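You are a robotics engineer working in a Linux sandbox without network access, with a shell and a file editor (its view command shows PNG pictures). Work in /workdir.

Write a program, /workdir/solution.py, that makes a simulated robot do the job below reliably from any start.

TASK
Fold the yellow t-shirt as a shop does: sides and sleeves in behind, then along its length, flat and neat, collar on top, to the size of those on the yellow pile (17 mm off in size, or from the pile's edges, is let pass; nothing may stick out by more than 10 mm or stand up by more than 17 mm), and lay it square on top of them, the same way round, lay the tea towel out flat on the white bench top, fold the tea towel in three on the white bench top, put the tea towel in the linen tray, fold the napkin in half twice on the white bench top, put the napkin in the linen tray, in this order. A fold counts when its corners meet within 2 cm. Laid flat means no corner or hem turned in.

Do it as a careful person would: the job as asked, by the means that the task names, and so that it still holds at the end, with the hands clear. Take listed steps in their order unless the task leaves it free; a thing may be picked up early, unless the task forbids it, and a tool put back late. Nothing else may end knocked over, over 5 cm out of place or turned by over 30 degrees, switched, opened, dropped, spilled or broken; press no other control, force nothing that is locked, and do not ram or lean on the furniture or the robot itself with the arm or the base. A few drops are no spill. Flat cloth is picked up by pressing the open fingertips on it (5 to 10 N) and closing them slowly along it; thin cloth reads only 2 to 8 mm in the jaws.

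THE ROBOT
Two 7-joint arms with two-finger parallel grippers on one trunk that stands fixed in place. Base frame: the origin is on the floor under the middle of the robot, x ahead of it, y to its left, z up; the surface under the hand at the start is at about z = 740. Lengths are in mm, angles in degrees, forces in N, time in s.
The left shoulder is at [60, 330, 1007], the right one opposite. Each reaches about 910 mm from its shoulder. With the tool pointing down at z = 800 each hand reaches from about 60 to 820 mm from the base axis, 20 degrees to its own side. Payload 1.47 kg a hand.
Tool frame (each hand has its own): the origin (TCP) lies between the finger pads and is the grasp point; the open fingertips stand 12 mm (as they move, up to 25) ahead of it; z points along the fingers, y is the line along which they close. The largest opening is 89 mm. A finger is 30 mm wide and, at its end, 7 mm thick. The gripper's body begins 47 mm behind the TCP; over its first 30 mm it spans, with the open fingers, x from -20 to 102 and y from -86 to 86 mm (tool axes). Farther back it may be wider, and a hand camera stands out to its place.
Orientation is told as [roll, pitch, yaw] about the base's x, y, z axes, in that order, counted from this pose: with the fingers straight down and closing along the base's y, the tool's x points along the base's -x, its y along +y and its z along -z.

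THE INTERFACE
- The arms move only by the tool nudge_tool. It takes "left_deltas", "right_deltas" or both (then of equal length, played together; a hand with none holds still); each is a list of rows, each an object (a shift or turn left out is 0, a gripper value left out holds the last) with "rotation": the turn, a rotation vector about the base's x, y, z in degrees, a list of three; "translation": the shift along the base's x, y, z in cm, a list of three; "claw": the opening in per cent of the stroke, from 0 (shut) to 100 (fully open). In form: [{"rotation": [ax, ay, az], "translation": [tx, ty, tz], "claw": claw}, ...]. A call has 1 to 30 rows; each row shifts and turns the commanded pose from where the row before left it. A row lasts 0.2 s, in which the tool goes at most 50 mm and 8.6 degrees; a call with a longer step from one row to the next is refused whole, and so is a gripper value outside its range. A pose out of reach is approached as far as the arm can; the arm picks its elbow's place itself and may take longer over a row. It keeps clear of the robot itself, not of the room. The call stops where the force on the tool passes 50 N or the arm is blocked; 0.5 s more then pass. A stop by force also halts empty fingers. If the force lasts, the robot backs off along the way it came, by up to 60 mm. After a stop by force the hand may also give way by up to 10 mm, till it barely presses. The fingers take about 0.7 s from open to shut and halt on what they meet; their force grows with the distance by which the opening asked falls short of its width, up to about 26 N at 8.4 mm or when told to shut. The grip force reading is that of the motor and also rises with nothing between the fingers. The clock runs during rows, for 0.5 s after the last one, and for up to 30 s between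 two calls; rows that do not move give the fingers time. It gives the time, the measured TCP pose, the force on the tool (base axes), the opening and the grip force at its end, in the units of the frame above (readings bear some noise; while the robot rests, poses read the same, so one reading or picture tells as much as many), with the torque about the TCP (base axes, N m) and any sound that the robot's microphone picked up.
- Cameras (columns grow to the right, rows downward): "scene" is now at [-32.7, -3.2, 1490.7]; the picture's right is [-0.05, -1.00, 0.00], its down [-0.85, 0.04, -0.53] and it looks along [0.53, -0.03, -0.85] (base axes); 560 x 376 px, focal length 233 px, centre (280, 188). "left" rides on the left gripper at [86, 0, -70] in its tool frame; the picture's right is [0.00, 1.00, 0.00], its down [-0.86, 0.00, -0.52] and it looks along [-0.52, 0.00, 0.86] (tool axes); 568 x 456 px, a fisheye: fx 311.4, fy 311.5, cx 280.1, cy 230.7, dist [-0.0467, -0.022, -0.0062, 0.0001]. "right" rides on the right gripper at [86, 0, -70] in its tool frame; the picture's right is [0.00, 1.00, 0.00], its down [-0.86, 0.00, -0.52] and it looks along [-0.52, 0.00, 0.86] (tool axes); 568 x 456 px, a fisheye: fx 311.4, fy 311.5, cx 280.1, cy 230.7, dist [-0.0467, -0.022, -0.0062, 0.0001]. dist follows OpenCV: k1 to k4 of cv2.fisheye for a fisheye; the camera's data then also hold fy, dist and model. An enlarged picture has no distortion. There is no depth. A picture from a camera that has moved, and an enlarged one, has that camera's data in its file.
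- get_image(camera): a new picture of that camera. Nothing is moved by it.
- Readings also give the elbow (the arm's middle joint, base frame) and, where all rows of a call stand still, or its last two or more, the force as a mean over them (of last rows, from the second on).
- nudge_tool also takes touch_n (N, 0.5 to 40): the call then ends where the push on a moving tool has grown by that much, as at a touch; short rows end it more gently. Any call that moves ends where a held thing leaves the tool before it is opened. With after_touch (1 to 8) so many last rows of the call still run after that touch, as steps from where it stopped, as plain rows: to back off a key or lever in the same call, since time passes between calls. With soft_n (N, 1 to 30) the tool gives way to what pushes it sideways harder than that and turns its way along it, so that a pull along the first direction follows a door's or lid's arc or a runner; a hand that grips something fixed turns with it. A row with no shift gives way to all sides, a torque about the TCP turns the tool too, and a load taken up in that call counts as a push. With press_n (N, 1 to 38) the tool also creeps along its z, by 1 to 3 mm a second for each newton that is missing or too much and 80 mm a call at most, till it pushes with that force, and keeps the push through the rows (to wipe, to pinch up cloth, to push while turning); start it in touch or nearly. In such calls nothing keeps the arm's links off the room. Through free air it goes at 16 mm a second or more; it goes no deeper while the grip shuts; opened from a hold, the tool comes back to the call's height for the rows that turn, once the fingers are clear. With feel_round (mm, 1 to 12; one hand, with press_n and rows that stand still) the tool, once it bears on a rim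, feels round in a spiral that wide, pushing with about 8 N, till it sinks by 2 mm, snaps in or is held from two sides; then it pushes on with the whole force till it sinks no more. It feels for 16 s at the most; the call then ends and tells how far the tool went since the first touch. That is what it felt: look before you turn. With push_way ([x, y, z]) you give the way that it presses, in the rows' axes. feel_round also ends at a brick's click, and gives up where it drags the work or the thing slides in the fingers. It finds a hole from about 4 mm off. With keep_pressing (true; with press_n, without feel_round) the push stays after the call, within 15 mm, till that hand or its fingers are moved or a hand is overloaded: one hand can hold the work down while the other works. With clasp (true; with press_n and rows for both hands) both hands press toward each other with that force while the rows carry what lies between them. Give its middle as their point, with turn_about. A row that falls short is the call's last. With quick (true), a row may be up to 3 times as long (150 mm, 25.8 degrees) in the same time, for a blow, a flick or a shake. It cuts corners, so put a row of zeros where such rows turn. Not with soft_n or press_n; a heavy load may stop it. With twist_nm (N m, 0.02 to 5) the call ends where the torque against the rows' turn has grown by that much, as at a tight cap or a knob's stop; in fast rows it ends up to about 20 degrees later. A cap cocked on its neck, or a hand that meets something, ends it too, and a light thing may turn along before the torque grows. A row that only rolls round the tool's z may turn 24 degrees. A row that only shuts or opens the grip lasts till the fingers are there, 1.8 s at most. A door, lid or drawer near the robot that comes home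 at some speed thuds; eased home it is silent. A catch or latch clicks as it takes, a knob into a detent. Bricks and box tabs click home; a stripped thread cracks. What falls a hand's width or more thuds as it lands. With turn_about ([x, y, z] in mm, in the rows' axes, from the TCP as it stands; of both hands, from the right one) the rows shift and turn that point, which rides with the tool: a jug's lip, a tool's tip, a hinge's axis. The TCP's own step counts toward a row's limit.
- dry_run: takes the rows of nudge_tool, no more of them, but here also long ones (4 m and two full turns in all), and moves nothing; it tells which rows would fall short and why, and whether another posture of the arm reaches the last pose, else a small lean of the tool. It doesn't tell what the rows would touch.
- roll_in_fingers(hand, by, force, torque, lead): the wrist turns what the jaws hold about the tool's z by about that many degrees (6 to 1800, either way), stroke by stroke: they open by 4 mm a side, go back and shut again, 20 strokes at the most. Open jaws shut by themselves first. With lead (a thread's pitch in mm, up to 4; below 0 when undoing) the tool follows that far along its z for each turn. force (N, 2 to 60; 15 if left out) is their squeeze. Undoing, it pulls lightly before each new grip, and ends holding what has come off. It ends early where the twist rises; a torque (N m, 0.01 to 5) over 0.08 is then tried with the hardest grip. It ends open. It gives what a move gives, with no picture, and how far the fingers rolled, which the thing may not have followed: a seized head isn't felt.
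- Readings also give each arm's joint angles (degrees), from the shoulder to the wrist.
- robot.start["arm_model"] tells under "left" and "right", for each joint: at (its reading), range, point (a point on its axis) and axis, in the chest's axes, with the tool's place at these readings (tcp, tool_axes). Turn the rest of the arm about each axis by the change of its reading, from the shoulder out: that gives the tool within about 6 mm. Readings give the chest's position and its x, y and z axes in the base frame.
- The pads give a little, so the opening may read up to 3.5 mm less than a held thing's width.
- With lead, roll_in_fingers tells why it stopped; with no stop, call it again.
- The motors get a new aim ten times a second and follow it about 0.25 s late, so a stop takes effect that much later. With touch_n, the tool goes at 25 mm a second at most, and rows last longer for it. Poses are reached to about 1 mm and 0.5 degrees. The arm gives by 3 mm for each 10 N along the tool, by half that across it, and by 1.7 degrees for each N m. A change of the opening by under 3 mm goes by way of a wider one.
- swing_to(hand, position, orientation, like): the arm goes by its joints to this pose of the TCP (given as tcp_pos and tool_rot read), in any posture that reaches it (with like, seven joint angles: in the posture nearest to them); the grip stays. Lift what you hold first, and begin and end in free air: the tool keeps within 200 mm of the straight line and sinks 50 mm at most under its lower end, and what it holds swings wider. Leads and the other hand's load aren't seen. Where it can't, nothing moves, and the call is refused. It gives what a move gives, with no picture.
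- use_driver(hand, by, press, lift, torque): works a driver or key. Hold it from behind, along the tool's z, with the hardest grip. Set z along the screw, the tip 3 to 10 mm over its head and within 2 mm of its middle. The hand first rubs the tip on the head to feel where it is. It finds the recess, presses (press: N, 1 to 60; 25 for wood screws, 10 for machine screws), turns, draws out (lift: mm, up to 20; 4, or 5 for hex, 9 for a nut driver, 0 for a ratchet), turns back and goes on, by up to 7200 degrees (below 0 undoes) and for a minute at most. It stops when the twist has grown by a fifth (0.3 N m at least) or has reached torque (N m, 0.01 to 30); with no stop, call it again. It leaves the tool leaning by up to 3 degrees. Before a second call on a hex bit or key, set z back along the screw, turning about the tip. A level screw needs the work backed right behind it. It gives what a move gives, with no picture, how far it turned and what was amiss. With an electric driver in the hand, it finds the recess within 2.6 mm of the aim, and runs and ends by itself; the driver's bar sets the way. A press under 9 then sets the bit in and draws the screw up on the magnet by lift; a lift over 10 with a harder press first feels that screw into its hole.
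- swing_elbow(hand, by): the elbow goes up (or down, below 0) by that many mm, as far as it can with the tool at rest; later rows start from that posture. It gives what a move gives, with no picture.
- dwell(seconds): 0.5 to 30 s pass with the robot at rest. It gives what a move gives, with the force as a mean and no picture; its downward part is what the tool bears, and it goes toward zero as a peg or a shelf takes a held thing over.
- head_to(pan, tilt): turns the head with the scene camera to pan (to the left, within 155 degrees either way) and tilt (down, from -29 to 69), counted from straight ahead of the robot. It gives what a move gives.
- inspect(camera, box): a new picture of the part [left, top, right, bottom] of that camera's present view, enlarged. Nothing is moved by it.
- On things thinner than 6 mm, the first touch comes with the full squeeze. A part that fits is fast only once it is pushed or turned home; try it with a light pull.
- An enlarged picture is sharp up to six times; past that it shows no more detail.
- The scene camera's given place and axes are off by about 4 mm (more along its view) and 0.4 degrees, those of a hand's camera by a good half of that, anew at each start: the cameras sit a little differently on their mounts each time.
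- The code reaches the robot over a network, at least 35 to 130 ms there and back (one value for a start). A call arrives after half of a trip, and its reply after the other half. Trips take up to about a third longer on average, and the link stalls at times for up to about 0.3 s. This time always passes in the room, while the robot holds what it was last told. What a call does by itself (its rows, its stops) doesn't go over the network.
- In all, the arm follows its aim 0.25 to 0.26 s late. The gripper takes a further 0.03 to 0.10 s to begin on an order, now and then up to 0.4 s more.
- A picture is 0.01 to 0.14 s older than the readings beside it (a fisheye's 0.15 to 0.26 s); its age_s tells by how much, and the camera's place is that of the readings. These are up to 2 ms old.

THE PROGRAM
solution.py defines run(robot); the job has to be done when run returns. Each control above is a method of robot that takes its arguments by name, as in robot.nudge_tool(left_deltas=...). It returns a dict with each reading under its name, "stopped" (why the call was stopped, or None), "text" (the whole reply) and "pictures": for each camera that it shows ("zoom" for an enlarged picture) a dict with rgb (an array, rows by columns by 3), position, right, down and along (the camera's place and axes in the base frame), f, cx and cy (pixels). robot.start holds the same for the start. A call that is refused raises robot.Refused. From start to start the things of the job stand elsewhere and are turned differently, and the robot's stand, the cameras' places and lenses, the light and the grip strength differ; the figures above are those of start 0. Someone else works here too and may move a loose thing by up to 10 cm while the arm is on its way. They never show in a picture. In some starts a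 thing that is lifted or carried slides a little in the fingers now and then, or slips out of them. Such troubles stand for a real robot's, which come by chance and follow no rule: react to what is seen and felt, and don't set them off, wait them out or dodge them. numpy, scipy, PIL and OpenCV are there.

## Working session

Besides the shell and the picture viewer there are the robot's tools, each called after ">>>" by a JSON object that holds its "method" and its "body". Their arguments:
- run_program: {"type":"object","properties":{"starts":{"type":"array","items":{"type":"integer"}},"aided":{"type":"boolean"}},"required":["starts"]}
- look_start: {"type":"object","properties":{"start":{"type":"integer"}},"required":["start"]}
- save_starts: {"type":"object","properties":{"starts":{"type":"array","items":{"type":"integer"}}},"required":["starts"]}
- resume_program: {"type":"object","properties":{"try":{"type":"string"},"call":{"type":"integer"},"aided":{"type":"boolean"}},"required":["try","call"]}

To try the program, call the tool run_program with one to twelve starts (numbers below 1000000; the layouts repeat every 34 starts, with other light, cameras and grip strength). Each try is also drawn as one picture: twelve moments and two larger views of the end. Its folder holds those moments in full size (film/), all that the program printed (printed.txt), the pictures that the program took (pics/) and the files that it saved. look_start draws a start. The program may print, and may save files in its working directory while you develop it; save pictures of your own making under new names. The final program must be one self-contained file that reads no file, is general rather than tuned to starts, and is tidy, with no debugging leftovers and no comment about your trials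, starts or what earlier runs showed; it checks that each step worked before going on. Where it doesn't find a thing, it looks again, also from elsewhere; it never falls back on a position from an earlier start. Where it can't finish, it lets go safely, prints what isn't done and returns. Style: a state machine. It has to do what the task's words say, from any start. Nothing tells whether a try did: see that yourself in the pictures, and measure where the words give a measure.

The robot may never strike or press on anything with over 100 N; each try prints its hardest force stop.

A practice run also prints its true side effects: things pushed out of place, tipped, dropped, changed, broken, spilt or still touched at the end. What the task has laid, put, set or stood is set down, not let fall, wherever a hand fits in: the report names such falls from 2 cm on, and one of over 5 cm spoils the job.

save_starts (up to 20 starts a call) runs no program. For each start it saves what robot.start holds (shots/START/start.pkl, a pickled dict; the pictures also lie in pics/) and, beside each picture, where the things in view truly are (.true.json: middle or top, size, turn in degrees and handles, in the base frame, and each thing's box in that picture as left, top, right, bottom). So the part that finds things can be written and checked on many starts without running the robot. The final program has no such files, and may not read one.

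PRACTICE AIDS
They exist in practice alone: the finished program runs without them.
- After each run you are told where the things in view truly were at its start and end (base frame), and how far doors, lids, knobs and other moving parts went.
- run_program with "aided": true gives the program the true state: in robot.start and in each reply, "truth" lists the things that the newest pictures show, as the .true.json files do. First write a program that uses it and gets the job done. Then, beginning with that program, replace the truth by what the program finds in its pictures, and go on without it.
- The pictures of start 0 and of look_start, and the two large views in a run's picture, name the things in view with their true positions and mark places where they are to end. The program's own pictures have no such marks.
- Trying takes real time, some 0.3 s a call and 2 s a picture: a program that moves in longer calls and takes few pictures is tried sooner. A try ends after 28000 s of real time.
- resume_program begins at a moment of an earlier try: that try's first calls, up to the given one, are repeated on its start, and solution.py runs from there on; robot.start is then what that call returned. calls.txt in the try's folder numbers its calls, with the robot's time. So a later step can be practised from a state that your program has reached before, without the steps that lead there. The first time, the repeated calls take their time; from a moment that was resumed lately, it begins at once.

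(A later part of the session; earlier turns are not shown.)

```bash
cd /workdir; cat src/f_napkin.py src/g_job.py
```

```text
# ---------------------------------------------------------------- the napkin

NAPKIN_SIZE = 270.0
SLIDE_AT = (15.0, 100.0)
HALF_INSET = 22.0
HALF_OPENING, HALF_FORCE, HALF_PACE = 78.0, 8.0, 11.0
HALF_ROLL, HALF_DRAG, HALF_END = 48.0, 35.0, -20.0
BRINK_Y = -595.0            # here the robot's plate leaves the bench's front edge free
OVERHANG = 24.0
TIP_GAP = 1.0               # between the fingertips and the front edge
TAKE_ROLL = 70.0
RUB_FORCE, RUB_AT, RUB_BACK, RUB_SPEED = 3.0, 25.0, 8.0, 60.0
QUARTER_AT = 45.0           # from the open side to the hand
QUARTER_APEX, QUARTER_ROLL, QUARTER_SHORT = 95.0, 35.0, -1.0
CREASE_ROLL, CREASE_DRAG, CREASE_ASIDE = 40.0, 55.0, 30.0


def find_flat_napkin(eyes):
    """The box of the flat napkin, as the mean of two looks from opposite sides."""
    rough = eyes.find("napkin", "pink")
    outlines = [choose(eyes.from_above("right", rough.middle, 0, 400, heading).outlines("pink"), rough.middle) or rough
                for heading in (90, -90)]
    boxes = [outline.sides(outline.box()) for outline in outlines]
    boxes = [box for box in boxes if box.measures(*[(NAPKIN_SIZE - 9, NAPKIN_SIZE + 9)] * 2)] or boxes
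    return boxes[0].toward(boxes[-1], 0.5)


def free_napkin(arms, outline, pile):
    """Pulls the napkin out from under the pile."""
    box = outline.sides(outline.box())
    away = bearing(box.middle - pile.middle)
    rub(arms, "right", [(box.middle + unit(away) * way, away + 180) for way in (90, 135)], 0, RUB_FORCE + 1, heading=0)


def folding_place(front, pile):
    """Where both hands can stand on the napkin, clear of the pile."""
    x, rim = front + NAPKIN_SIZE / 2 + 12, pile.rim()
    near = rim[rim[:, 0] < x + NAPKIN_SIZE / 2 + 100]
    return Box((x, max([-270.0, *near[:, 1] + 110])), 0, NAPKIN_SIZE, NAPKIN_SIZE)


def slide_napkin(arms, box, place):
    route = [box, place.moved((place.middle[0], min(box.middle[1] + 50, place.middle[1]))), place]
    rub(arms, "right", [(step.at(*SLIDE_AT), step.direction) for step in route], 0, 2.0, heading=-90)


def fold_in_half(arms, box, guard):
    """Lifts the napkin by its middle line and lays it down double, with the crease on the left."""
    grip, direction, hang = box.long / 2 - HALF_INSET, box.direction + 90, (box.wide - HALF_OPENING) / 2 + 6
    ridge = Ridge(arms, left=(grip, -90, 0), right=(-grip, -90, 0))
    if ridge.pinch(box.middle, direction, HALF_OPENING, force=HALF_FORCE, pace=HALF_PACE, help_up=45, guard=guard):
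        end = box.middle + [0, HALF_END]
        ridge.sweep(box.middle, direction, [(0, 50), (-20, hang + 45)], speed=130)
        ridge.lay(end, 90, hang, 4, HALF_ROLL, drag=HALF_DRAG)
        ridge.release(end, 90, 3, HALF_ROLL)
    else:
        ridge.abandon(box.middle, direction, 4)
    withdraw(arms, apart=0)


def find_folded(eyes, xy, height, front=None):
    """The box of the folded napkin; given the front edge, only of its part on the bench."""
    picture = eyes.from_above("right", xy, height, 300)
    if front is not None:
        picture.hide(Box((front - 97, xy[1]), 0, 200, 500))
    outline = choose(picture.outlines("pink", height, 2500), xy) or eyes.find("napkin", "pink", height)
    return outline.sides(outline.box())


def slide_to_brink(arms, box, end):
    """Slides the folded napkin along the front edge and then over it, each time with the hand on the leading side."""
    if abs(box.middle[1] - end.middle[1]) > 35:
        level = end.moved((box.middle[0], end.middle[1]))
        rub(arms, "right", [(step.at(RUB_BACK, RUB_AT - box.wide / 2), step.direction) for step in (box, level)], 2, RUB_FORCE,
            heading=-90, speed=RUB_SPEED)
        box = level
    rub(arms, "right", [(step.at(OVERHANG + 30 - box.long / 2), step.direction) for step in (box, end)], 12, RUB_FORCE,
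        heading=0, opening=min(box.wide - 45, STROKE))


def take_overhang(arms, box, front, left, height):
    """Takes the end that sticks out between level jaws; gives the fingertips' place."""
    end = box.at(-box.long / 2, left)
    spot = end + unit(box.direction) * (front - TIP_GAP - end[0])
    axes = orient(box.direction - 90, 0, TAKE_ROLL)

    def at(back, up):
        return {"right": (np.r_[spot - unit(box.direction) * back, BENCH_Z + height + up] - axes[:, 2] * tip_ahead(10), axes, 48)}

    arms.swing("right", at(55, 120)["right"])
    arms.move([at(55, 0)], rest=1)
    arms.move([at(8, 0)], speed=100)
    arms.move([at(0, 0)], touch_n=4)
    arms.play({"right": [{"claw": claw(width), "translation": [0, 0, 0.001]} for width in (36, 26, 16, 9)] + [{"claw": 0}, STILL]})
    if arms.opening("right") < HELD:
        arms.open(["right"], 48)
        arms.move([at(55, 0), at(55, 120)])
        raise Failed("the napkin's end was not caught")
    return arms.tip("right")[:2]


def fold_over(arms, box, front):
    """Turns the near end of the halved napkin over onto its far end."""
    spot = take_overhang(arms, box, front, QUARTER_AT - box.wide / 2, 0)
    way = -2 * box.local(spot)[0] - QUARTER_SHORT
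    ridge = Ridge(arms, right=(0, -90, 0))
    ridge.sweep(spot, box.direction, [(0.02 * way, 12, 10 - TAKE_ROLL), (0.13 * way, 45, -30), (0.42 * way, QUARTER_APEX, -5),
                                      (0.7 * way, 0.8 * QUARTER_APEX, QUARTER_ROLL / 2), (0.92 * way, 35, QUARTER_ROLL),
                                      (way, 7, QUARTER_ROLL)], speed=110)
    ridge.release(spot + unit(box.direction) * way, box.direction, 6, QUARTER_ROLL)


def carry_napkin(arms, box, front, tray, floor=12.0):
    """Takes the folded napkin by its second crease, which holds all layers, and lays it on the towel."""
    spot = take_overhang(arms, box, front, 0, 2)
    hang = box.long / 2 - box.local(spot)[0]
    ridge, end, toward = Ridge(arms, right=(0, 90, 0)), tray.at(0, box.long / 2 - hang - CREASE_ASIDE), tray.direction - 90
    ridge.sweep(spot, box.direction + 180, [(-5, 20, TAKE_ROLL - 10), (-50, 90, 35), (-130, hang + 130, 20)], speed=130)
    ridge.sweep(end, toward, [(-hang, hang + 130, 20)], speed=170)
    ridge.lay(end, toward, hang, floor + 5, CREASE_ROLL, floor=floor, drag=CREASE_DRAG, speed=100)
    ridge.release(end, toward, floor + 4, CREASE_ROLL, opening=32)


# ---------------------------------------------------------------- the state machine

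Step = namedtuple("Step", "tries then again task")      # again: the state that follows a failed try
PLAN = {
    "survey": Step(2, "tuck_left", "survey", "look over the bench"),
    "tuck_left": Step(3, "tuck_right", "tuck_left", "fold the t-shirt's left side in"),
    "tuck_right": Step(3, "fetch_pile", "tuck_right", "fold the t-shirt's right side in"),
    "fetch_pile": Step(2, "fold_shirt", "fetch_pile", "draw the pile near"),
    "fold_shirt": Step(2, "pat_shirt", "fold_shirt", "fold the t-shirt across onto the pile"),
    "pat_shirt": Step(2, "return_pile", "pat_shirt", "square the t-shirt on the pile"),
    "return_pile": Step(2, "spread_towel", "return_pile", "put the pile back"),
    "spread_towel": Step(6, "fold_towel", "spread_towel", "lay the tea towel out flat"),
    "fold_towel": Step(3, "fetch_tray", "spread_towel", "fold the tea towel in three"),
    "fetch_tray": Step(3, "stow_towel", "fetch_tray", "draw the tray near"),
    "stow_towel": Step(2, "fetch_napkin", "stow_towel", "put the tea towel in the tray"),
    "fetch_napkin": Step(5, "halve_napkin", "fetch_napkin", "draw the napkin near"),
    "halve_napkin": Step(3, "quarter_napkin", "fetch_napkin", "fold the napkin in half"),
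    "quarter_napkin": Step(3, "stow_napkin", "quarter_napkin", "fold the napkin in half again"),
    "stow_napkin": Step(3, "return_tray", "stow_napkin", "put the napkin in the tray"),
    "return_tray": Step(3, None, "return_tray", "put the tray back"),
}
PUTTING_BACK = ("return_pile", "return_tray")


class Job:
    """Each state looks, acts and checks its work, and raises Failed where that did not do."""

    def __init__(self, robot):
        self.arms = Arms(robot)
        self.eyes = Eyes(self.arms)
        self.troubles = (Failed, robot.Refused, ValueError, cv2.error)
        self.state, self.given_up = "survey", False
        self.tries = dict.fromkeys(PLAN, 0)
        self.undone, self.flaws = set(PLAN) - set(PUTTING_BACK), []
        self.front = self.body = self.lane = None
        self.shirt = self.pile = self.pile_home = self.towel = self.tray = self.tray_home = self.napkin = None

    def run(self):
        try:
            while self.state:
                self.state = self.advance()
            self.arms.stow()
        except (Halted, *self.troubles) as trouble:
            print(f"Stopped: {trouble}.")
        undone = [step.task for state, step in PLAN.items() if state in self.undone]
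        print(f"Not done: {'; '.join(undone)}." if undone else "All steps are done.")
        for flaw in self.flaws:
            print(f"Not neat: {flaw}.")

    def advance(self):
        """Tries the present state once and names the next. After giving up, only moved things are put back."""
        step = PLAN[self.state]
        self.tries[self.state] += 1
        try:
            getattr(self, self.state)()
            self.undone.discard(self.state)
            following = step.then
        except self.troubles as trouble:
            print(f"Trying to {step.task}: {trouble}.")
            self.let_go()
            following = step.again
            self.given_up |= not (self.may_try(self.state) and self.may_try(following))
        if self.given_up:
            return next((state for state in PUTTING_BACK if state in self.undone and self.may_try(state)), None)
        return following

    def may_try(self, state):
        return self.tries[state] < PLAN[state].tries

    def let_go(self):
        """Sets down what the hands still hold, and lifts them clear."""
        arms = self.arms
        holding = [hand for hand in HANDS if HELD <= arms.opening(hand) < 16]
        if holding:
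            height = min(arms.tip(hand)[2] for hand in holding) - BENCH_Z
            arms.shift(holding, (0, 0, min(0, 80 - height)))
            arms.shift(holding, (0, 0, -np.clip(height - 8, 0, 72)), touch_n=4)
            arms.open(holding, 40)
        for hand in HANDS:
            arms.shift([hand], (0, 0, max(0, BENCH_Z + 150 - arms.position(hand)[2])))

    def guard(self, name, colour, box):
        return self.eyes.guard(name, colour, box) if self.tries[self.state] == 1 else None

    def note(self, neat, flaw):
        if not neat:
            self.flaws.append(flaw)

    def survey(self):
        self.arms.stow()
        self.arms.call("head_to", pan=0, tilt=58)
        self.eyes.calibrate()
        self.body = shirt_frame(self.eyes.find("t-shirt", "yellow", 2)).wide
        rough = self.eyes.take().front_edge(np.linspace(-90, 90, 13), 430, 100)
        picture = self.eyes.from_above("right", np.array([rough + 110, BRINK_Y]), 0, 300)
        self.front = self.eyes.front = picture.front_edge(BRINK_Y + np.linspace(-45, 45, 11), rough + 45, rough - 30)

    # ---- the t-shirt

    def tuck(self, side):
        before = shirt_frame(self.eyes.find("t-shirt", "yellow", 3 - side))
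        if not before.measures((400, 500), (self.body - 25, self.body + 25) if side > 0 else (215, self.body)):
            raise Failed("the t-shirt does not lie straight")
        frame = Box(before.at(0, (self.body - before.wide) / 2), before.direction, before.long, self.body)
        tuck_side(self.arms, frame, side, self.guard("t-shirt", "yellow", frame))
        if shirt_frame(self.eyes.find("t-shirt", "yellow", 5)).wide > before.wide - 35:
            raise Failed("the side is not folded in")

    def tuck_left(self):
        self.tuck(1)

    def tuck_right(self):
        self.tuck(-1)

    def fetch_pile(self):
        """Draws the pile to where both hands reach over it."""
        outline = self.eyes.find("t-shirt", "yellow", 7)
        self.shirt = self.shirt or narrowed_frame(outline)
        napkin = self.eyes.find("napkin", "pink")
        shirt = outline.extent(self.shirt.direction)
        self.pile = find_pile(self.eyes, shirt, self.pile)
        self.pile_home = self.pile_home or self.pile
        self.undone.add("return_pile")
        if room(self.pile, napkin.sides(napkin.box()).rim()) < 3:
            free_napkin(self.arms, napkin, self.pile)
            napkin = self.eyes.find("napkin", "pink")
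        route = route_out(self.pile, np.r_[napkin.points[::4], outline.points[::4]])
        for _ in range(2):
            draw_pile(self.arms, route)
            self.pile = find_pile(self.eyes, shirt, route[-1])
            if self.pile.near(route[-1], 12, 5):
                return
            route = [self.pile, route[-1]]
        if not self.pile.near(route[-1], 35, 14):
            raise Failed("the pile has not followed the hand")

    def fold_shirt(self):
        seen, known = narrowed_frame(self.eyes.find("t-shirt", "yellow", 7, self.shirt.middle)), self.shirt
        if seen.measures((known.long - 10, known.long + 10), (known.wide - 10, known.wide + 10)):
            self.shirt = seen
        if not fold_onto_pile(self.arms, self.shirt, self.pile, self.guard("t-shirt", "yellow", self.shirt)):
            raise Failed("the t-shirt was not held")
        withdraw(self.arms)
        if not find_stack(self.eyes, self.pile).measures((190, 300), (150, 280)):
            raise Failed("the t-shirt does not lie on the pile")

    def pat_shirt(self):
        self.arms.stow()
        pat_fold(self.arms, self.pile)
        pat_shoulders(self.arms, self.pile)
        self.arms.stow(["left"])
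        stack = find_stack(self.eyes, self.pile)
        self.note(stack.long < self.pile.long + 25 and stack.wide < self.pile.wide + 25,
                  f"the t-shirt and its pile measure {stack.long:.0f} by {stack.wide:.0f} mm")

    def return_pile(self):
        obstacles = self.eyes.find("napkin", "pink").points[::4]
        for _ in range(7):
            leg = next_leg(self.pile, self.pile_home, obstacles)
            if leg is None or self.pile.near(self.pile_home, 30, 16):
                break
            push_pile(self.arms, self.pile, leg)
            stack = find_stack(self.eyes, leg)
            self.pile = leg.moved(stack.middle, stack.direction)
        if not self.pile.near(self.pile_home, 44, 26):
            raise Failed("the pile is not back in its place")

    # ---- the tea towel

    def spread_towel(self):
        if self.lane is None:
            self.tray = find_tray(self.eyes)
            self.lane = towel_lane(self.eyes.find("napkin", "pink"), self.tray, self.pile)
        pull_apart(self.arms, self.eyes.find("tea towel", "blue", 5), self.lane)
        triangle = self.eyes.scan("blue", 2)
        if triangle is None:
            raise Failed("the tea towel is not in sight")
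        hang_and_lay(self.arms, triangle, np.array([max(295, self.front + 10), self.lane]))
        self.towel = flat_box(self.eyes.find("tea towel", "blue", 1), TOWEL_LONG, TOWEL_WIDE)
        if self.towel is None:
            raise Failed("the tea towel does not lie flat")

    def find_towel(self):
        outline = self.eyes.find("tea towel", "blue", 5)
        self.towel = outline.sides(outline.box())
        if not self.towel.measures((125, 172), (270, 315)):
            raise Failed("the tea towel does not lie folded in three")

    def fold_towel(self):
        fold_in_three(self.arms, self.towel, self.guard("tea towel", "blue", self.towel))
        self.find_towel()

    def parking_place(self):
        return self.tray.moved((max(self.front + 430, 670, self.towel.corners()[:, 0].max() + 145), self.lane), 0)

    def fetch_tray(self):
        """Slides the tray to where both hands reach into it."""
        self.tray = find_tray(self.eyes, self.tray)
        self.tray_home = self.tray_home or self.tray
        self.undone.add("return_tray")
        place = self.parking_place()
        slide_tray(self.arms, tray_route(self.tray, place))
        self.tray = find_tray(self.eyes, place)
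        if not self.tray.near(place, 35, 12):
            raise Failed("the tray has not followed the hand")

    def seen_in_tray(self, name, colour):
        """The box of a cloth that has been laid in the tray."""
        outline = choose(self.eyes.from_above("left", self.tray.middle, 15, 330).outlines(colour, 15, 2500), self.tray.middle)
        if outline is None or (np.abs(self.tray.local(outline.middle)) > [60, 110]).any():
            raise Failed(f"the {name} is not in the tray")
        self.note((np.abs(self.tray.local(outline.points)) < [self.tray.long / 2 + 5, self.tray.wide / 2 + 5]).all(),
                  f"the {name} hangs over the tray's rim")
        return outline.box(self.tray.direction)

    def stow_towel(self):
        self.find_towel()
        carry_towel(self.arms, self.towel, self.tray, self.guard("tea towel", "blue", self.towel))
        self.note(self.seen_in_tray("tea towel", "blue").measures((120, 180), (265, 320)), "the tea towel's folds have shifted")

    # ---- the napkin

    def fetch_napkin(self):
        place = folding_place(self.front, self.pile)
        for slides_left in (2, 1, 0):
            self.napkin = find_flat_napkin(self.eyes)
            if self.napkin.near(place, 30, 10):
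                return
            if slides_left:
                slide_napkin(self.arms, self.napkin, place)
        raise Failed("the napkin has not followed the hand")

    def halve_napkin(self):
        self.arms.stow()
        fold_in_half(self.arms, self.napkin, self.guard("napkin", "pink", self.napkin))
        self.napkin = find_folded(self.eyes, self.napkin.middle + [0, HALF_END - 50], 2)
        if not self.napkin.measures((235, 295), (70, 160)):
            raise Failed("the napkin does not lie folded in half")

    def bring_to_brink(self, height):
        """Slides the folded napkin till its near end sticks out over the bench's front edge."""
        long = self.napkin.long
        place = self.napkin.moved((self.front - OVERHANG + long / 2, BRINK_Y), 0)
        for _ in range(3):
            if not self.napkin.near(place, 4, 4):
                slide_to_brink(self.arms, self.napkin, place)
            seen = find_folded(self.eyes, place.middle, height, self.front)
            self.napkin = Box(seen.at((seen.long - long) / 2), seen.direction, long, seen.wide)
            if self.napkin.near(place, 40, 9) and abs(self.napkin.middle[0] - place.middle[0]) < 9:
                return
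        raise Failed("the napkin does not stick out over the bench's edge")

    def quarter_napkin(self):
        self.bring_to_brink(2)
        fold_over(self.arms, self.napkin, self.front)
        quarter = find_folded(self.eyes, self.napkin.at(self.napkin.long / 4), 8)
        if quarter.long > 0.8 * self.napkin.long:
            raise Failed("the napkin's end has not been turned over")
        self.napkin = quarter

    def stow_napkin(self):
        self.bring_to_brink(8)
        carry_napkin(self.arms, self.napkin, self.front, self.tray)
        self.arms.stow(["right"])
        self.note(self.seen_in_tray("napkin", "pink").measures((95, 155), (105, 165)), "the napkin's folds have shifted")

    def return_tray(self):
        self.arms.stow()
        self.tray = find_tray(self.eyes, self.tray)
        slide_tray(self.arms, [self.tray] + tray_route(self.tray_home, self.parking_place())[-2::-1])
        self.tray = find_tray(self.eyes, self.tray_home)
        if not self.tray.near(self.tray_home, 35, 20):
            raise Failed("the tray is not back in its place")


def run(robot):
    Job(robot).run()
```

```bash
cd /workdir; cat src/c_cloth.py src/d_shirt.py
```

```text
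# ---------------------------------------------------------------- handling cloth

def pinch(arms, grips, opening, thickness=1.0, clear=3.0, force=6.5, pace=9.0, drop=0.0, creep=0.0, help_up=0.0, enough=HELD,
          guard=None):
    """Pinches up cloth with each hand of grips = {hand: (xy, heading, tilt[, side])}; tells whether all hold it.

    The jaws close by pace a row and try again while they read less than enough. At the edge of a stack, the
    finger on that side (1 is the right) stays lower by drop. Where only one hand holds, it rises by help_up,
    so that the other finds a wrinkle to take.
    """
    def at(hand, height, width):
        xy, heading, tilt, side = (*grips[hand], 0)[:4]
        xy = xy + unit(heading + 90 * side) * creep * (1 - width / opening)
        return pose(hand, xy, height, heading, tilt, side * math.degrees(math.asin(drop / max(width + 7, 20))), opening)

    def above(height):
        return {hand: (*at(hand, height, opening), opening) for hand in grips}

    def closing(hand, wide):
        widths = np.linspace(wide, 5 + 0.6 * thickness, max(1, round((wide - 4) / pace)) + 1)
        poses = [at(hand, 0, width) for width in widths]
        return [{"translation": [*(after[0] - before[0])[:2] / 10, -0.01], "claw": claw(width),
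                 "rotation": Rotation.from_matrix(after[1] @ before[1].T).as_rotvec(degrees=True).tolist()}
                for before, after, width in zip(poses, poses[1:], widths[1:])] + [{"translation": [0, 0, -0.01]}]

    for hand, goal in above(70).items():
        if length(arms.position(hand) - goal[0]) > 120:
            arms.swing(hand, goal)
    arms.move([above(70)], rest=2)
    if guard:
        guard()
    for tries_left in (2, 1, 0):
        arms.move([above(thickness + clear)], speed=130, rest=2)
        if arms.play({hand: [STILL] * (6 + int(clear // 3)) + closing(hand, opening) for hand in grips}, press_n=force):
            wide = max(arms.opening(hand) for hand in grips)
            arms.play({hand: [STILL] * 4 + closing(hand, wide) for hand in grips}, press_n=force)
        arms.play({hand: [STILL, {"claw": 0}, STILL] for hand in grips}, press_n=2.5)
        holding = [hand for hand in grips if arms.opening(hand) >= (enough if tries_left else HELD)]
        grips = {hand: grip for hand, grip in grips.items() if hand not in holding}
        if not grips:
            return True
        arms.move([{hand: (arms.position(hand) + [0, 0, 6], None, 22) for hand in grips}], rest=1)
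        if holding and help_up and tries_left:
            arms.shift(holding, (0, 0, help_up), speed=100)
            help_up, opening = 0, min(opening, 44)
        arms.move([above(35)], rest=2)
    return False


def rub(arms, hand, route, height, force, heading=None, opening=STROKE, speed=60):
    """Slides a thing through a route of (place, direction), with the open fingertips pressed on it."""
    far, facing = max(route, key=lambda step: length(step[0] - SHOULDER[hand][:2]))
    heading = bearing(far - SHOULDER[hand][:2]) if heading is None else facing + heading
    axes = pose(hand, far, height + 30, heading, opening=opening)[1]

    def at(xy, direction, z):
        turned = Rotation.from_euler("z", direction - facing, degrees=True).as_matrix() @ axes
        return np.array([xy[0], xy[1], z]) - turned[:, 2] * tip_ahead(opening), turned, opening

    arms.swing(hand, at(*route[0], BENCH_Z + height + 70))
    arms.move([{hand: at(*route[0], BENCH_Z + height + 8 + 15 * abs(axes[2, 0]))}], rest=2)
    arms.shift([hand], (0, 0, -height - 20), touch_n=min(force, 3.0))
    if force > 3:
        arms.play({hand: [STILL] * 5}, press_n=force, push_way=[0, 0, -1])
    z = arms.tip(hand)[2]
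    arms.move([{hand: at(*step, z)[:2]} for step in route[1:]], speed=speed, turn=15, press_n=force, push_way=[0, 0, -1])
    arms.shift([hand], (0, 0, 70), speed=150)


def withdraw(arms, apart=70):
    arms.shift(HANDS, (0, apart, 60), speed=240)
    arms.stow()


class Ridge:
    """A line of cloth, pinched up by one hand or two, that is to be laid over in some direction.

    Each hand has (its place to the left of the ridge's middle, its heading from that direction, its tilt).
    """

    def __init__(self, arms, **hands):
        self.arms, self.hands = arms, hands

    def poses(self, middle, direction, height, roll=0.0, opening=3.0):
        """A roll leans the hands forward, so that the fingers trail."""
        return {hand: pose(hand, middle + unit(direction + 90) * left, height, direction + heading, tilt,
                           roll * np.sign(heading), opening) for hand, (left, heading, tilt) in self.hands.items()}

    def pinch(self, middle, direction, opening, **options):
        return pinch(self.arms, {hand: (middle + unit(direction + 90) * left, direction + heading, tilt, np.sign(heading))
                                 for hand, (left, heading, tilt) in self.hands.items()}, opening, **options)

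    def abandon(self, middle, direction, height):
        """Lets go of a ridge that not every hand has caught."""
        self.carry([(middle, direction, height)])
        self.release(middle, direction, height, 0, ahead=0)

    def held(self):
        return all(self.arms.opening(hand) >= HELD for hand in self.hands)

    def tauten(self, middle, direction, height, most, force):
        """Draws the hands apart, each by that much at most, till the cloth pulls with that force."""
        self.hands = {hand: (left + np.sign(left) * most, *rest) for hand, (left, *rest) in self.hands.items()}
        self.carry([(middle, direction, height)], touch_n=force)
        self.hands = {hand: ((self.arms.tip(hand)[:2] - middle) @ unit(direction + 90) - np.sign(left) * 4, *rest)
                      for hand, (left, *rest) in self.hands.items()}

    def carry(self, steps, **options):
        """Goes through steps of (middle, direction, height[, roll])."""
        return self.arms.move([self.poses(*step) for step in steps], **options)

    def sweep(self, origin, direction, steps, **options):
        """Goes through steps of (distance from the origin, height[, roll])."""
        return self.carry([(origin + unit(direction) * ahead, direction, *rest) for ahead, *rest in steps], **options)

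    def lay(self, end, direction, hang, height, roll, floor=0.0, drag=30.0, speed=130):
        """Lays the hanging cloth out so that it trails behind the ridge, which comes to rest at the end."""
        start = -hang - drag
        self.sweep(end, direction, [(start - 10, floor + hang + 30, roll)], speed=150)
        self.sweep(end, direction, [(start + 15, floor + hang - 15, roll), (22 - hang, floor + hang - 22, roll),
                                    (-45, max(height, floor + 45), roll), (0, height, roll)], speed=speed)

    def release(self, end, direction, height, roll, opening=24.0, ahead=25.0):
        poses = self.poses(end, direction, height, roll, opening)
        self.arms.move([{hand: (*goal, opening) for hand, goal in poses.items()}], rest=2)
        self.sweep(end, direction, [(ahead, height + 20, roll, opening), (1.3 * ahead, height + 90, roll / 2, opening)], speed=180)


# ---------------------------------------------------------------- the t-shirt

PILE_HEIGHT = 42.0
SIDE_FOLD = 84.0            # from the shirt's centre line to the middle of each side fold
SIDE_TAPER = {1: 2.7, -1: 1.8}      # the folds close in toward the collar, where the sleeves push them out
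HEM_SHARE = 0.468           # the share of the shirt's length that goes underneath
FOLD_INSET = 17.0           # from the sides to the hands on the cross fold
FOLD_OPENING = 60.0
FOLD_ROLL = 48.0
FOLD_TOE = 8.0
FOLD_DRAG = 15.0
FOLD_SPEED = 80.0
FOLD_HANG = 195.0           # how far the shirt hangs below the fingertips
GRIP_BEHIND = 96.0          # from the folded shirt's middle back to the fingertips on the fold
LIFT_SPEED = 150.0
PAT_AHEAD, PAT_DEEP, PAT_BACK = 72.0, 12.0, 40.0

# The ridge's way for each side, as (distance outward, height, roll): up and in, then down and out.
TUCKS = {1: ([(-30, 60), (-140, 180)], [(30, 24, 20), (55, 10, 20)]),
         -1: ([(-25, 60), (-70, 130), (-145, 168)], [(-100, 140), (-45, 83, 15), (-8, 21, 30), (10, 10, 30)])}


def shirt_frame(outline):
    """The box round the unfolded length of the shirt, with its near end on the hem."""
    frame = outline.extent(0)
    right, left = outline.span(frame, 40 - frame.long / 2, 200 - frame.long / 2)
    frame = outline.edge(Box(frame.at(0, (right + left) / 2), 0, frame.long, left - right))
    right, left = outline.span(frame, 40 - frame.long / 2, 200 - frame.long / 2)
    long = outline.extent(frame.direction).long
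    return Box(frame.at((long - frame.long) / 2, (right + left) / 2), frame.direction, long, left - right)


def tuck_side(arms, frame, side, guard):
    """Folds the side and sleeve beyond the fold line in behind the shirt."""
    middle = frame.at(210 - frame.long / 2, side * SIDE_FOLD)
    outward = frame.direction + (90 - SIDE_TAPER[side]) * side
    near, far = ("right", "left") if middle[1] - 65 * side > 0 else ("left", "right")
    ridge = Ridge(arms, **{near: (175 * side, -90 * side, 0), far: (-175 * side, -90 * side, 0)})
    held = ridge.pinch(middle, outward, 32, thickness=4, clear=6, guard=guard)
    if held:
        up, down = TUCKS[side]
        ridge.sweep(middle, outward, up, speed=150)
        ridge.sweep(middle, outward, down, speed=120)
        ahead, height, roll = down[-1]
        ridge.release(middle + unit(outward) * ahead, outward, height - 6, roll, opening=31)
    else:
        ridge.abandon(middle, outward, 4)
    arms.stow((near, far) if side * SIDE[near] < 0 else (far, near))


def narrowed_frame(outline):
    """The box of the shirt with both sides folded in."""
    box = outline.sides(outline.box())
    whole = outline.extent(box.direction)
    return Box(box.at(box.local(whole.middle)[0]), box.direction, whole.long, box.wide)


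def find_pile(eyes, shirt, guess=None):
    """The box of the pile's top, directed toward the collar."""
    if guess is None:
        eyes.arms.stow()
        places = [outline.middle for outline in eyes.take().outlines("yellow", PILE_HEIGHT - 15)
                  if length(outline.middle - shirt.middle) > 200] + [np.array([720.0, -330.0])]
    else:
        places = [guess.middle]
    for xy in places:
        for _ in range(3):
            picture = eyes.from_above("right", xy, PILE_HEIGHT, 300)
            picture.hide(shirt.grown(4))
            outline = choose(picture.outlines("yellow", PILE_HEIGHT - 10), xy)
            if outline is None:
                break
            if length(outline.middle - xy) < 25:
                red = choose(picture.outlines("red", PILE_HEIGHT, 120), outline.middle)
                box = outline.box(0 if red is None else bearing(red.middle - outline.middle) - 135)
                if 190 < box.long < 250 and 155 < box.wide < 210:
                    return Box(box.middle, nearest(box.direction), box.long, box.wide)
            xy = outline.middle
    raise Failed("the pile is not in sight")


def room(box, obstacles):
    """The least gap between a box and some points."""
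    return float((np.abs(box.local(obstacles)) - [box.long / 2, box.wide / 2]).max(1).min())


def room_along(route, obstacles):
    return min(room(start.toward(stop, share), obstacles)
               for start, stop in zip(route, route[1:]) for share in np.linspace(0, 1, 12))


def route_out(pile, obstacles):
    """Boxes that lead the pile, clear of other things, to where both hands can lay the shirt on it."""
    def strain(box):
        axes = orient(box.direction + 90, -FOLD_TOE, -FOLD_ROLL)
        tips = np.r_[box.at(box.long / 2 + FOLD_DRAG, 70), BENCH_Z + PILE_HEIGHT + FOLD_HANG + 35]
        return max(0.0, wrist_distance("left", tips - axes[:, 2] * tip_ahead(0), axes) - WRIST_REACH)

    ends = [pile.moved((x, y), direction) for x in range(540, 780, 15) for y in range(-380, 0, 8) for direction in range(-12, 9, 4)]
    gaps = [room(end, obstacles) for end in ends]
    costs = [strain(end) + 1.5 * max(0.0, 38 - gap) + length(end.middle - pile.middle) / 12 + max(0.0, 620 - end.middle[0]) / 8
             + abs(end.direction - pile.direction) / 3 if gap > 16 else np.inf for end, gap in zip(ends, gaps)]
    for index in np.argsort(costs)[:min(400, np.isfinite(costs).sum())]:
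        end, least = ends[index], min(room(pile, obstacles), gaps[index], 32) - 3
        for out, back in ((0, 0), (0, 50), (20, 50), (0, 100), (30, 100), (30, 150), (30, 200)):
            route = [pile, pile.moved(pile.middle + [out, 0]), end.moved(end.at(back)), end]
            if room_along(route, obstacles) >= least:
                return route
    raise Failed("there is no free way to bring the pile within reach")


def route_home(pile, home, obstacles):
    """Boxes that lead the pile forward, to the right and forward again, back to its place."""
    least = min(room(pile, obstacles), room(home, obstacles), 28) - 3
    turn, options = home.direction - pile.direction, []
    for first in range(0, 240, 15):
        for last in range(-30, 240, 15):
            start, stop = pile.at(first), home.at(-last)
            across = length(stop - start)
            total = max(first + across + max(last, 0), 6 * abs(turn), 1.0)
            route = [pile, pile.moved(start, pile.direction + turn * first / total),
                     pile.moved(stop, pile.direction + turn * (first + across) / total), home]
            slant = abs(nearest(bearing(stop - start) + 90 - (route[1].direction + route[2].direction) / 2, 0, 180))
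            cost = (slant * min(1.0, across / 40) + max(0.0, start[0] - 720, stop[0] - 720) / 4 + max(0, -last)
                    + 4 * (first > 0) + 4 * (last > 0))
            options.append((cost, route if last > 0 else route[:3]))
    options.sort(key=lambda option: option[0])
    return next((route for _, route in options if room_along(route, obstacles) >= least), options[0][1])


def draw_pile(arms, route):
    """Slides the bare pile along a route by pressing on its top."""
    rub(arms, "right", [(box.at(-20), box.direction) for box in route], PILE_HEIGHT, 9.0)


def push_pile(arms, start, stop):
    """Pushes the pile from one box to another with the open fingertips, low down on the side that trails."""
    ahead, left = start.toward(stop, 0.5).local(stop.middle)
    if ahead > abs(left):
        spot, away, heading, tilt = np.array([-start.long / 2 - 8, -start.long / 2 * left / ahead]), np.array([-1, 0]), 0, 35
    else:
        side = -np.sign(left)
        spot, away = np.array([-start.wide / 2 * ahead / abs(left), side * (start.wide / 2 + 18)]), np.array([0, side])
        heading, tilt = 90 * side, 0
    spot = np.where(away == 0, np.clip(spot, -35, 35), spot)

    def at(share, gap, height):
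        box = start.toward(stop, share)
        return {"right": (*pose("right", box.at(*spot + away * gap), height, box.direction + heading, tilt, 0, STROKE), STROKE)}

    arms.swing("right", at(0, 35, 130)["right"])
    arms.move([at(0, 35, 90)], rest=1)
    if arms.move([at(0, 35, 4)], touch_n=6) is None:
        arms.move([at(share, 0, 4) for share in np.linspace(0, 1, 6)], speed=60, turn=15)
        arms.move([at(1, 25, 4)])
    arms.shift(["right"], (0, 0, 120))


def fold_onto_pile(arms, frame, pile, guard):
    """Folds the narrowed shirt across and lays it on the pile; tells whether it was held all the way."""
    middle, toward_hem = frame.at((HEM_SHARE - 0.5) * frame.long), frame.direction + 180
    grip = max(frame.wide / 2 - FOLD_INSET, 66.0)
    ridge = Ridge(arms, left=(-grip, -90, 0), right=(grip, 90, 0))
    if not ridge.pinch(middle, toward_hem, FOLD_OPENING, thickness=8, clear=14, guard=guard):
        ridge.abandon(middle, toward_hem, 8)
        return False
    ridge = Ridge(arms, left=(-grip, -90, -FOLD_TOE), right=(grip, 90, -FOLD_TOE))
    ridge.sweep(middle, toward_hem, [(-25, 60, 10), (-90, 150, 25), (-150, 240, 40), (-160, 275, FOLD_ROLL)], speed=LIFT_SPEED)
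    end, forward = pile.at(-GRIP_BEHIND), pile.direction + 180
    ridge.lay(end, forward, FOLD_HANG, PILE_HEIGHT + 8, FOLD_ROLL, floor=PILE_HEIGHT, drag=FOLD_DRAG, speed=FOLD_SPEED)
    held = ridge.held()
    ridge.release(end, forward, PILE_HEIGHT - 4, FOLD_ROLL, opening=30, ahead=35)
    return held


def pat_fold(arms, pile):
    """Presses the cross fold flat."""
    ridge = Ridge(arms, left=(-62, -90, -5), right=(62, 90, -5))
    for hand, goal in ridge.poses(pile.at(-85), pile.direction + 180, PILE_HEIGHT + 110).items():
        arms.swing(hand, goal)
    arms.move([{hand: (*goal, 30) for hand, goal in ridge.poses(pile.at(-85), pile.direction + 180, PILE_HEIGHT + 35, 0, 30).items()}])
    arms.shift(HANDS, (0, 0, -33), touch_n=5)
    arms.shift(HANDS, (0, 0, 70), (0, 70, 90))


def pat_shoulders(arms, pile):
    """Pats the shoulders in flush with the pile's sides, with the backs of the shut fingers."""
    def at(gap, height, ahead=PAT_AHEAD):
        return {hand: (*pose(hand, pile.at(ahead, SIDE[hand] * (pile.wide / 2 + 11 + gap)), height, pile.direction, 15), 0)
                for hand in HANDS}

    for hand, goal in at(60, 130).items():
        arms.swing(hand, goal)
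    arms.move([at(55, 100), at(55, 25)])
    arms.move([at(0, 25)], speed=50, rest=1)
    for ahead in (PAT_AHEAD, PAT_BACK):
        arms.move([at(25, PILE_HEIGHT + 2, ahead)], speed=100)
        arms.move([at(-PAT_DEEP, PILE_HEIGHT + 2, ahead)], speed=50, rest=2)
        arms.move([at(25, PILE_HEIGHT + 2, ahead)], speed=80)
    arms.move([at(70, 130)], speed=150)


def find_stack(eyes, guess):
    """The box of the pile with the shirt on it."""
    picture = eyes.from_above("right", guess.middle, PILE_HEIGHT, 320)
    outline = choose(picture.outlines("yellow", PILE_HEIGHT + 20), guess.middle)
    if outline is None:
        raise Failed("the pile is not in sight")
    return outline.box(guess.direction)


def next_leg(pile, home, obstacles):
    """The box to which the pile is pushed next on its way home."""
    goals = [home.moved(home.middle + [ahead, 0]) for ahead in (0, 8, 16, 24)]
    goal = next((goal for goal in goals if room(goal, obstacles) > 30), goals[-1])
    return next((box for box in route_home(pile, goal, obstacles) if length(box.middle - pile.middle) > 14), None)
```

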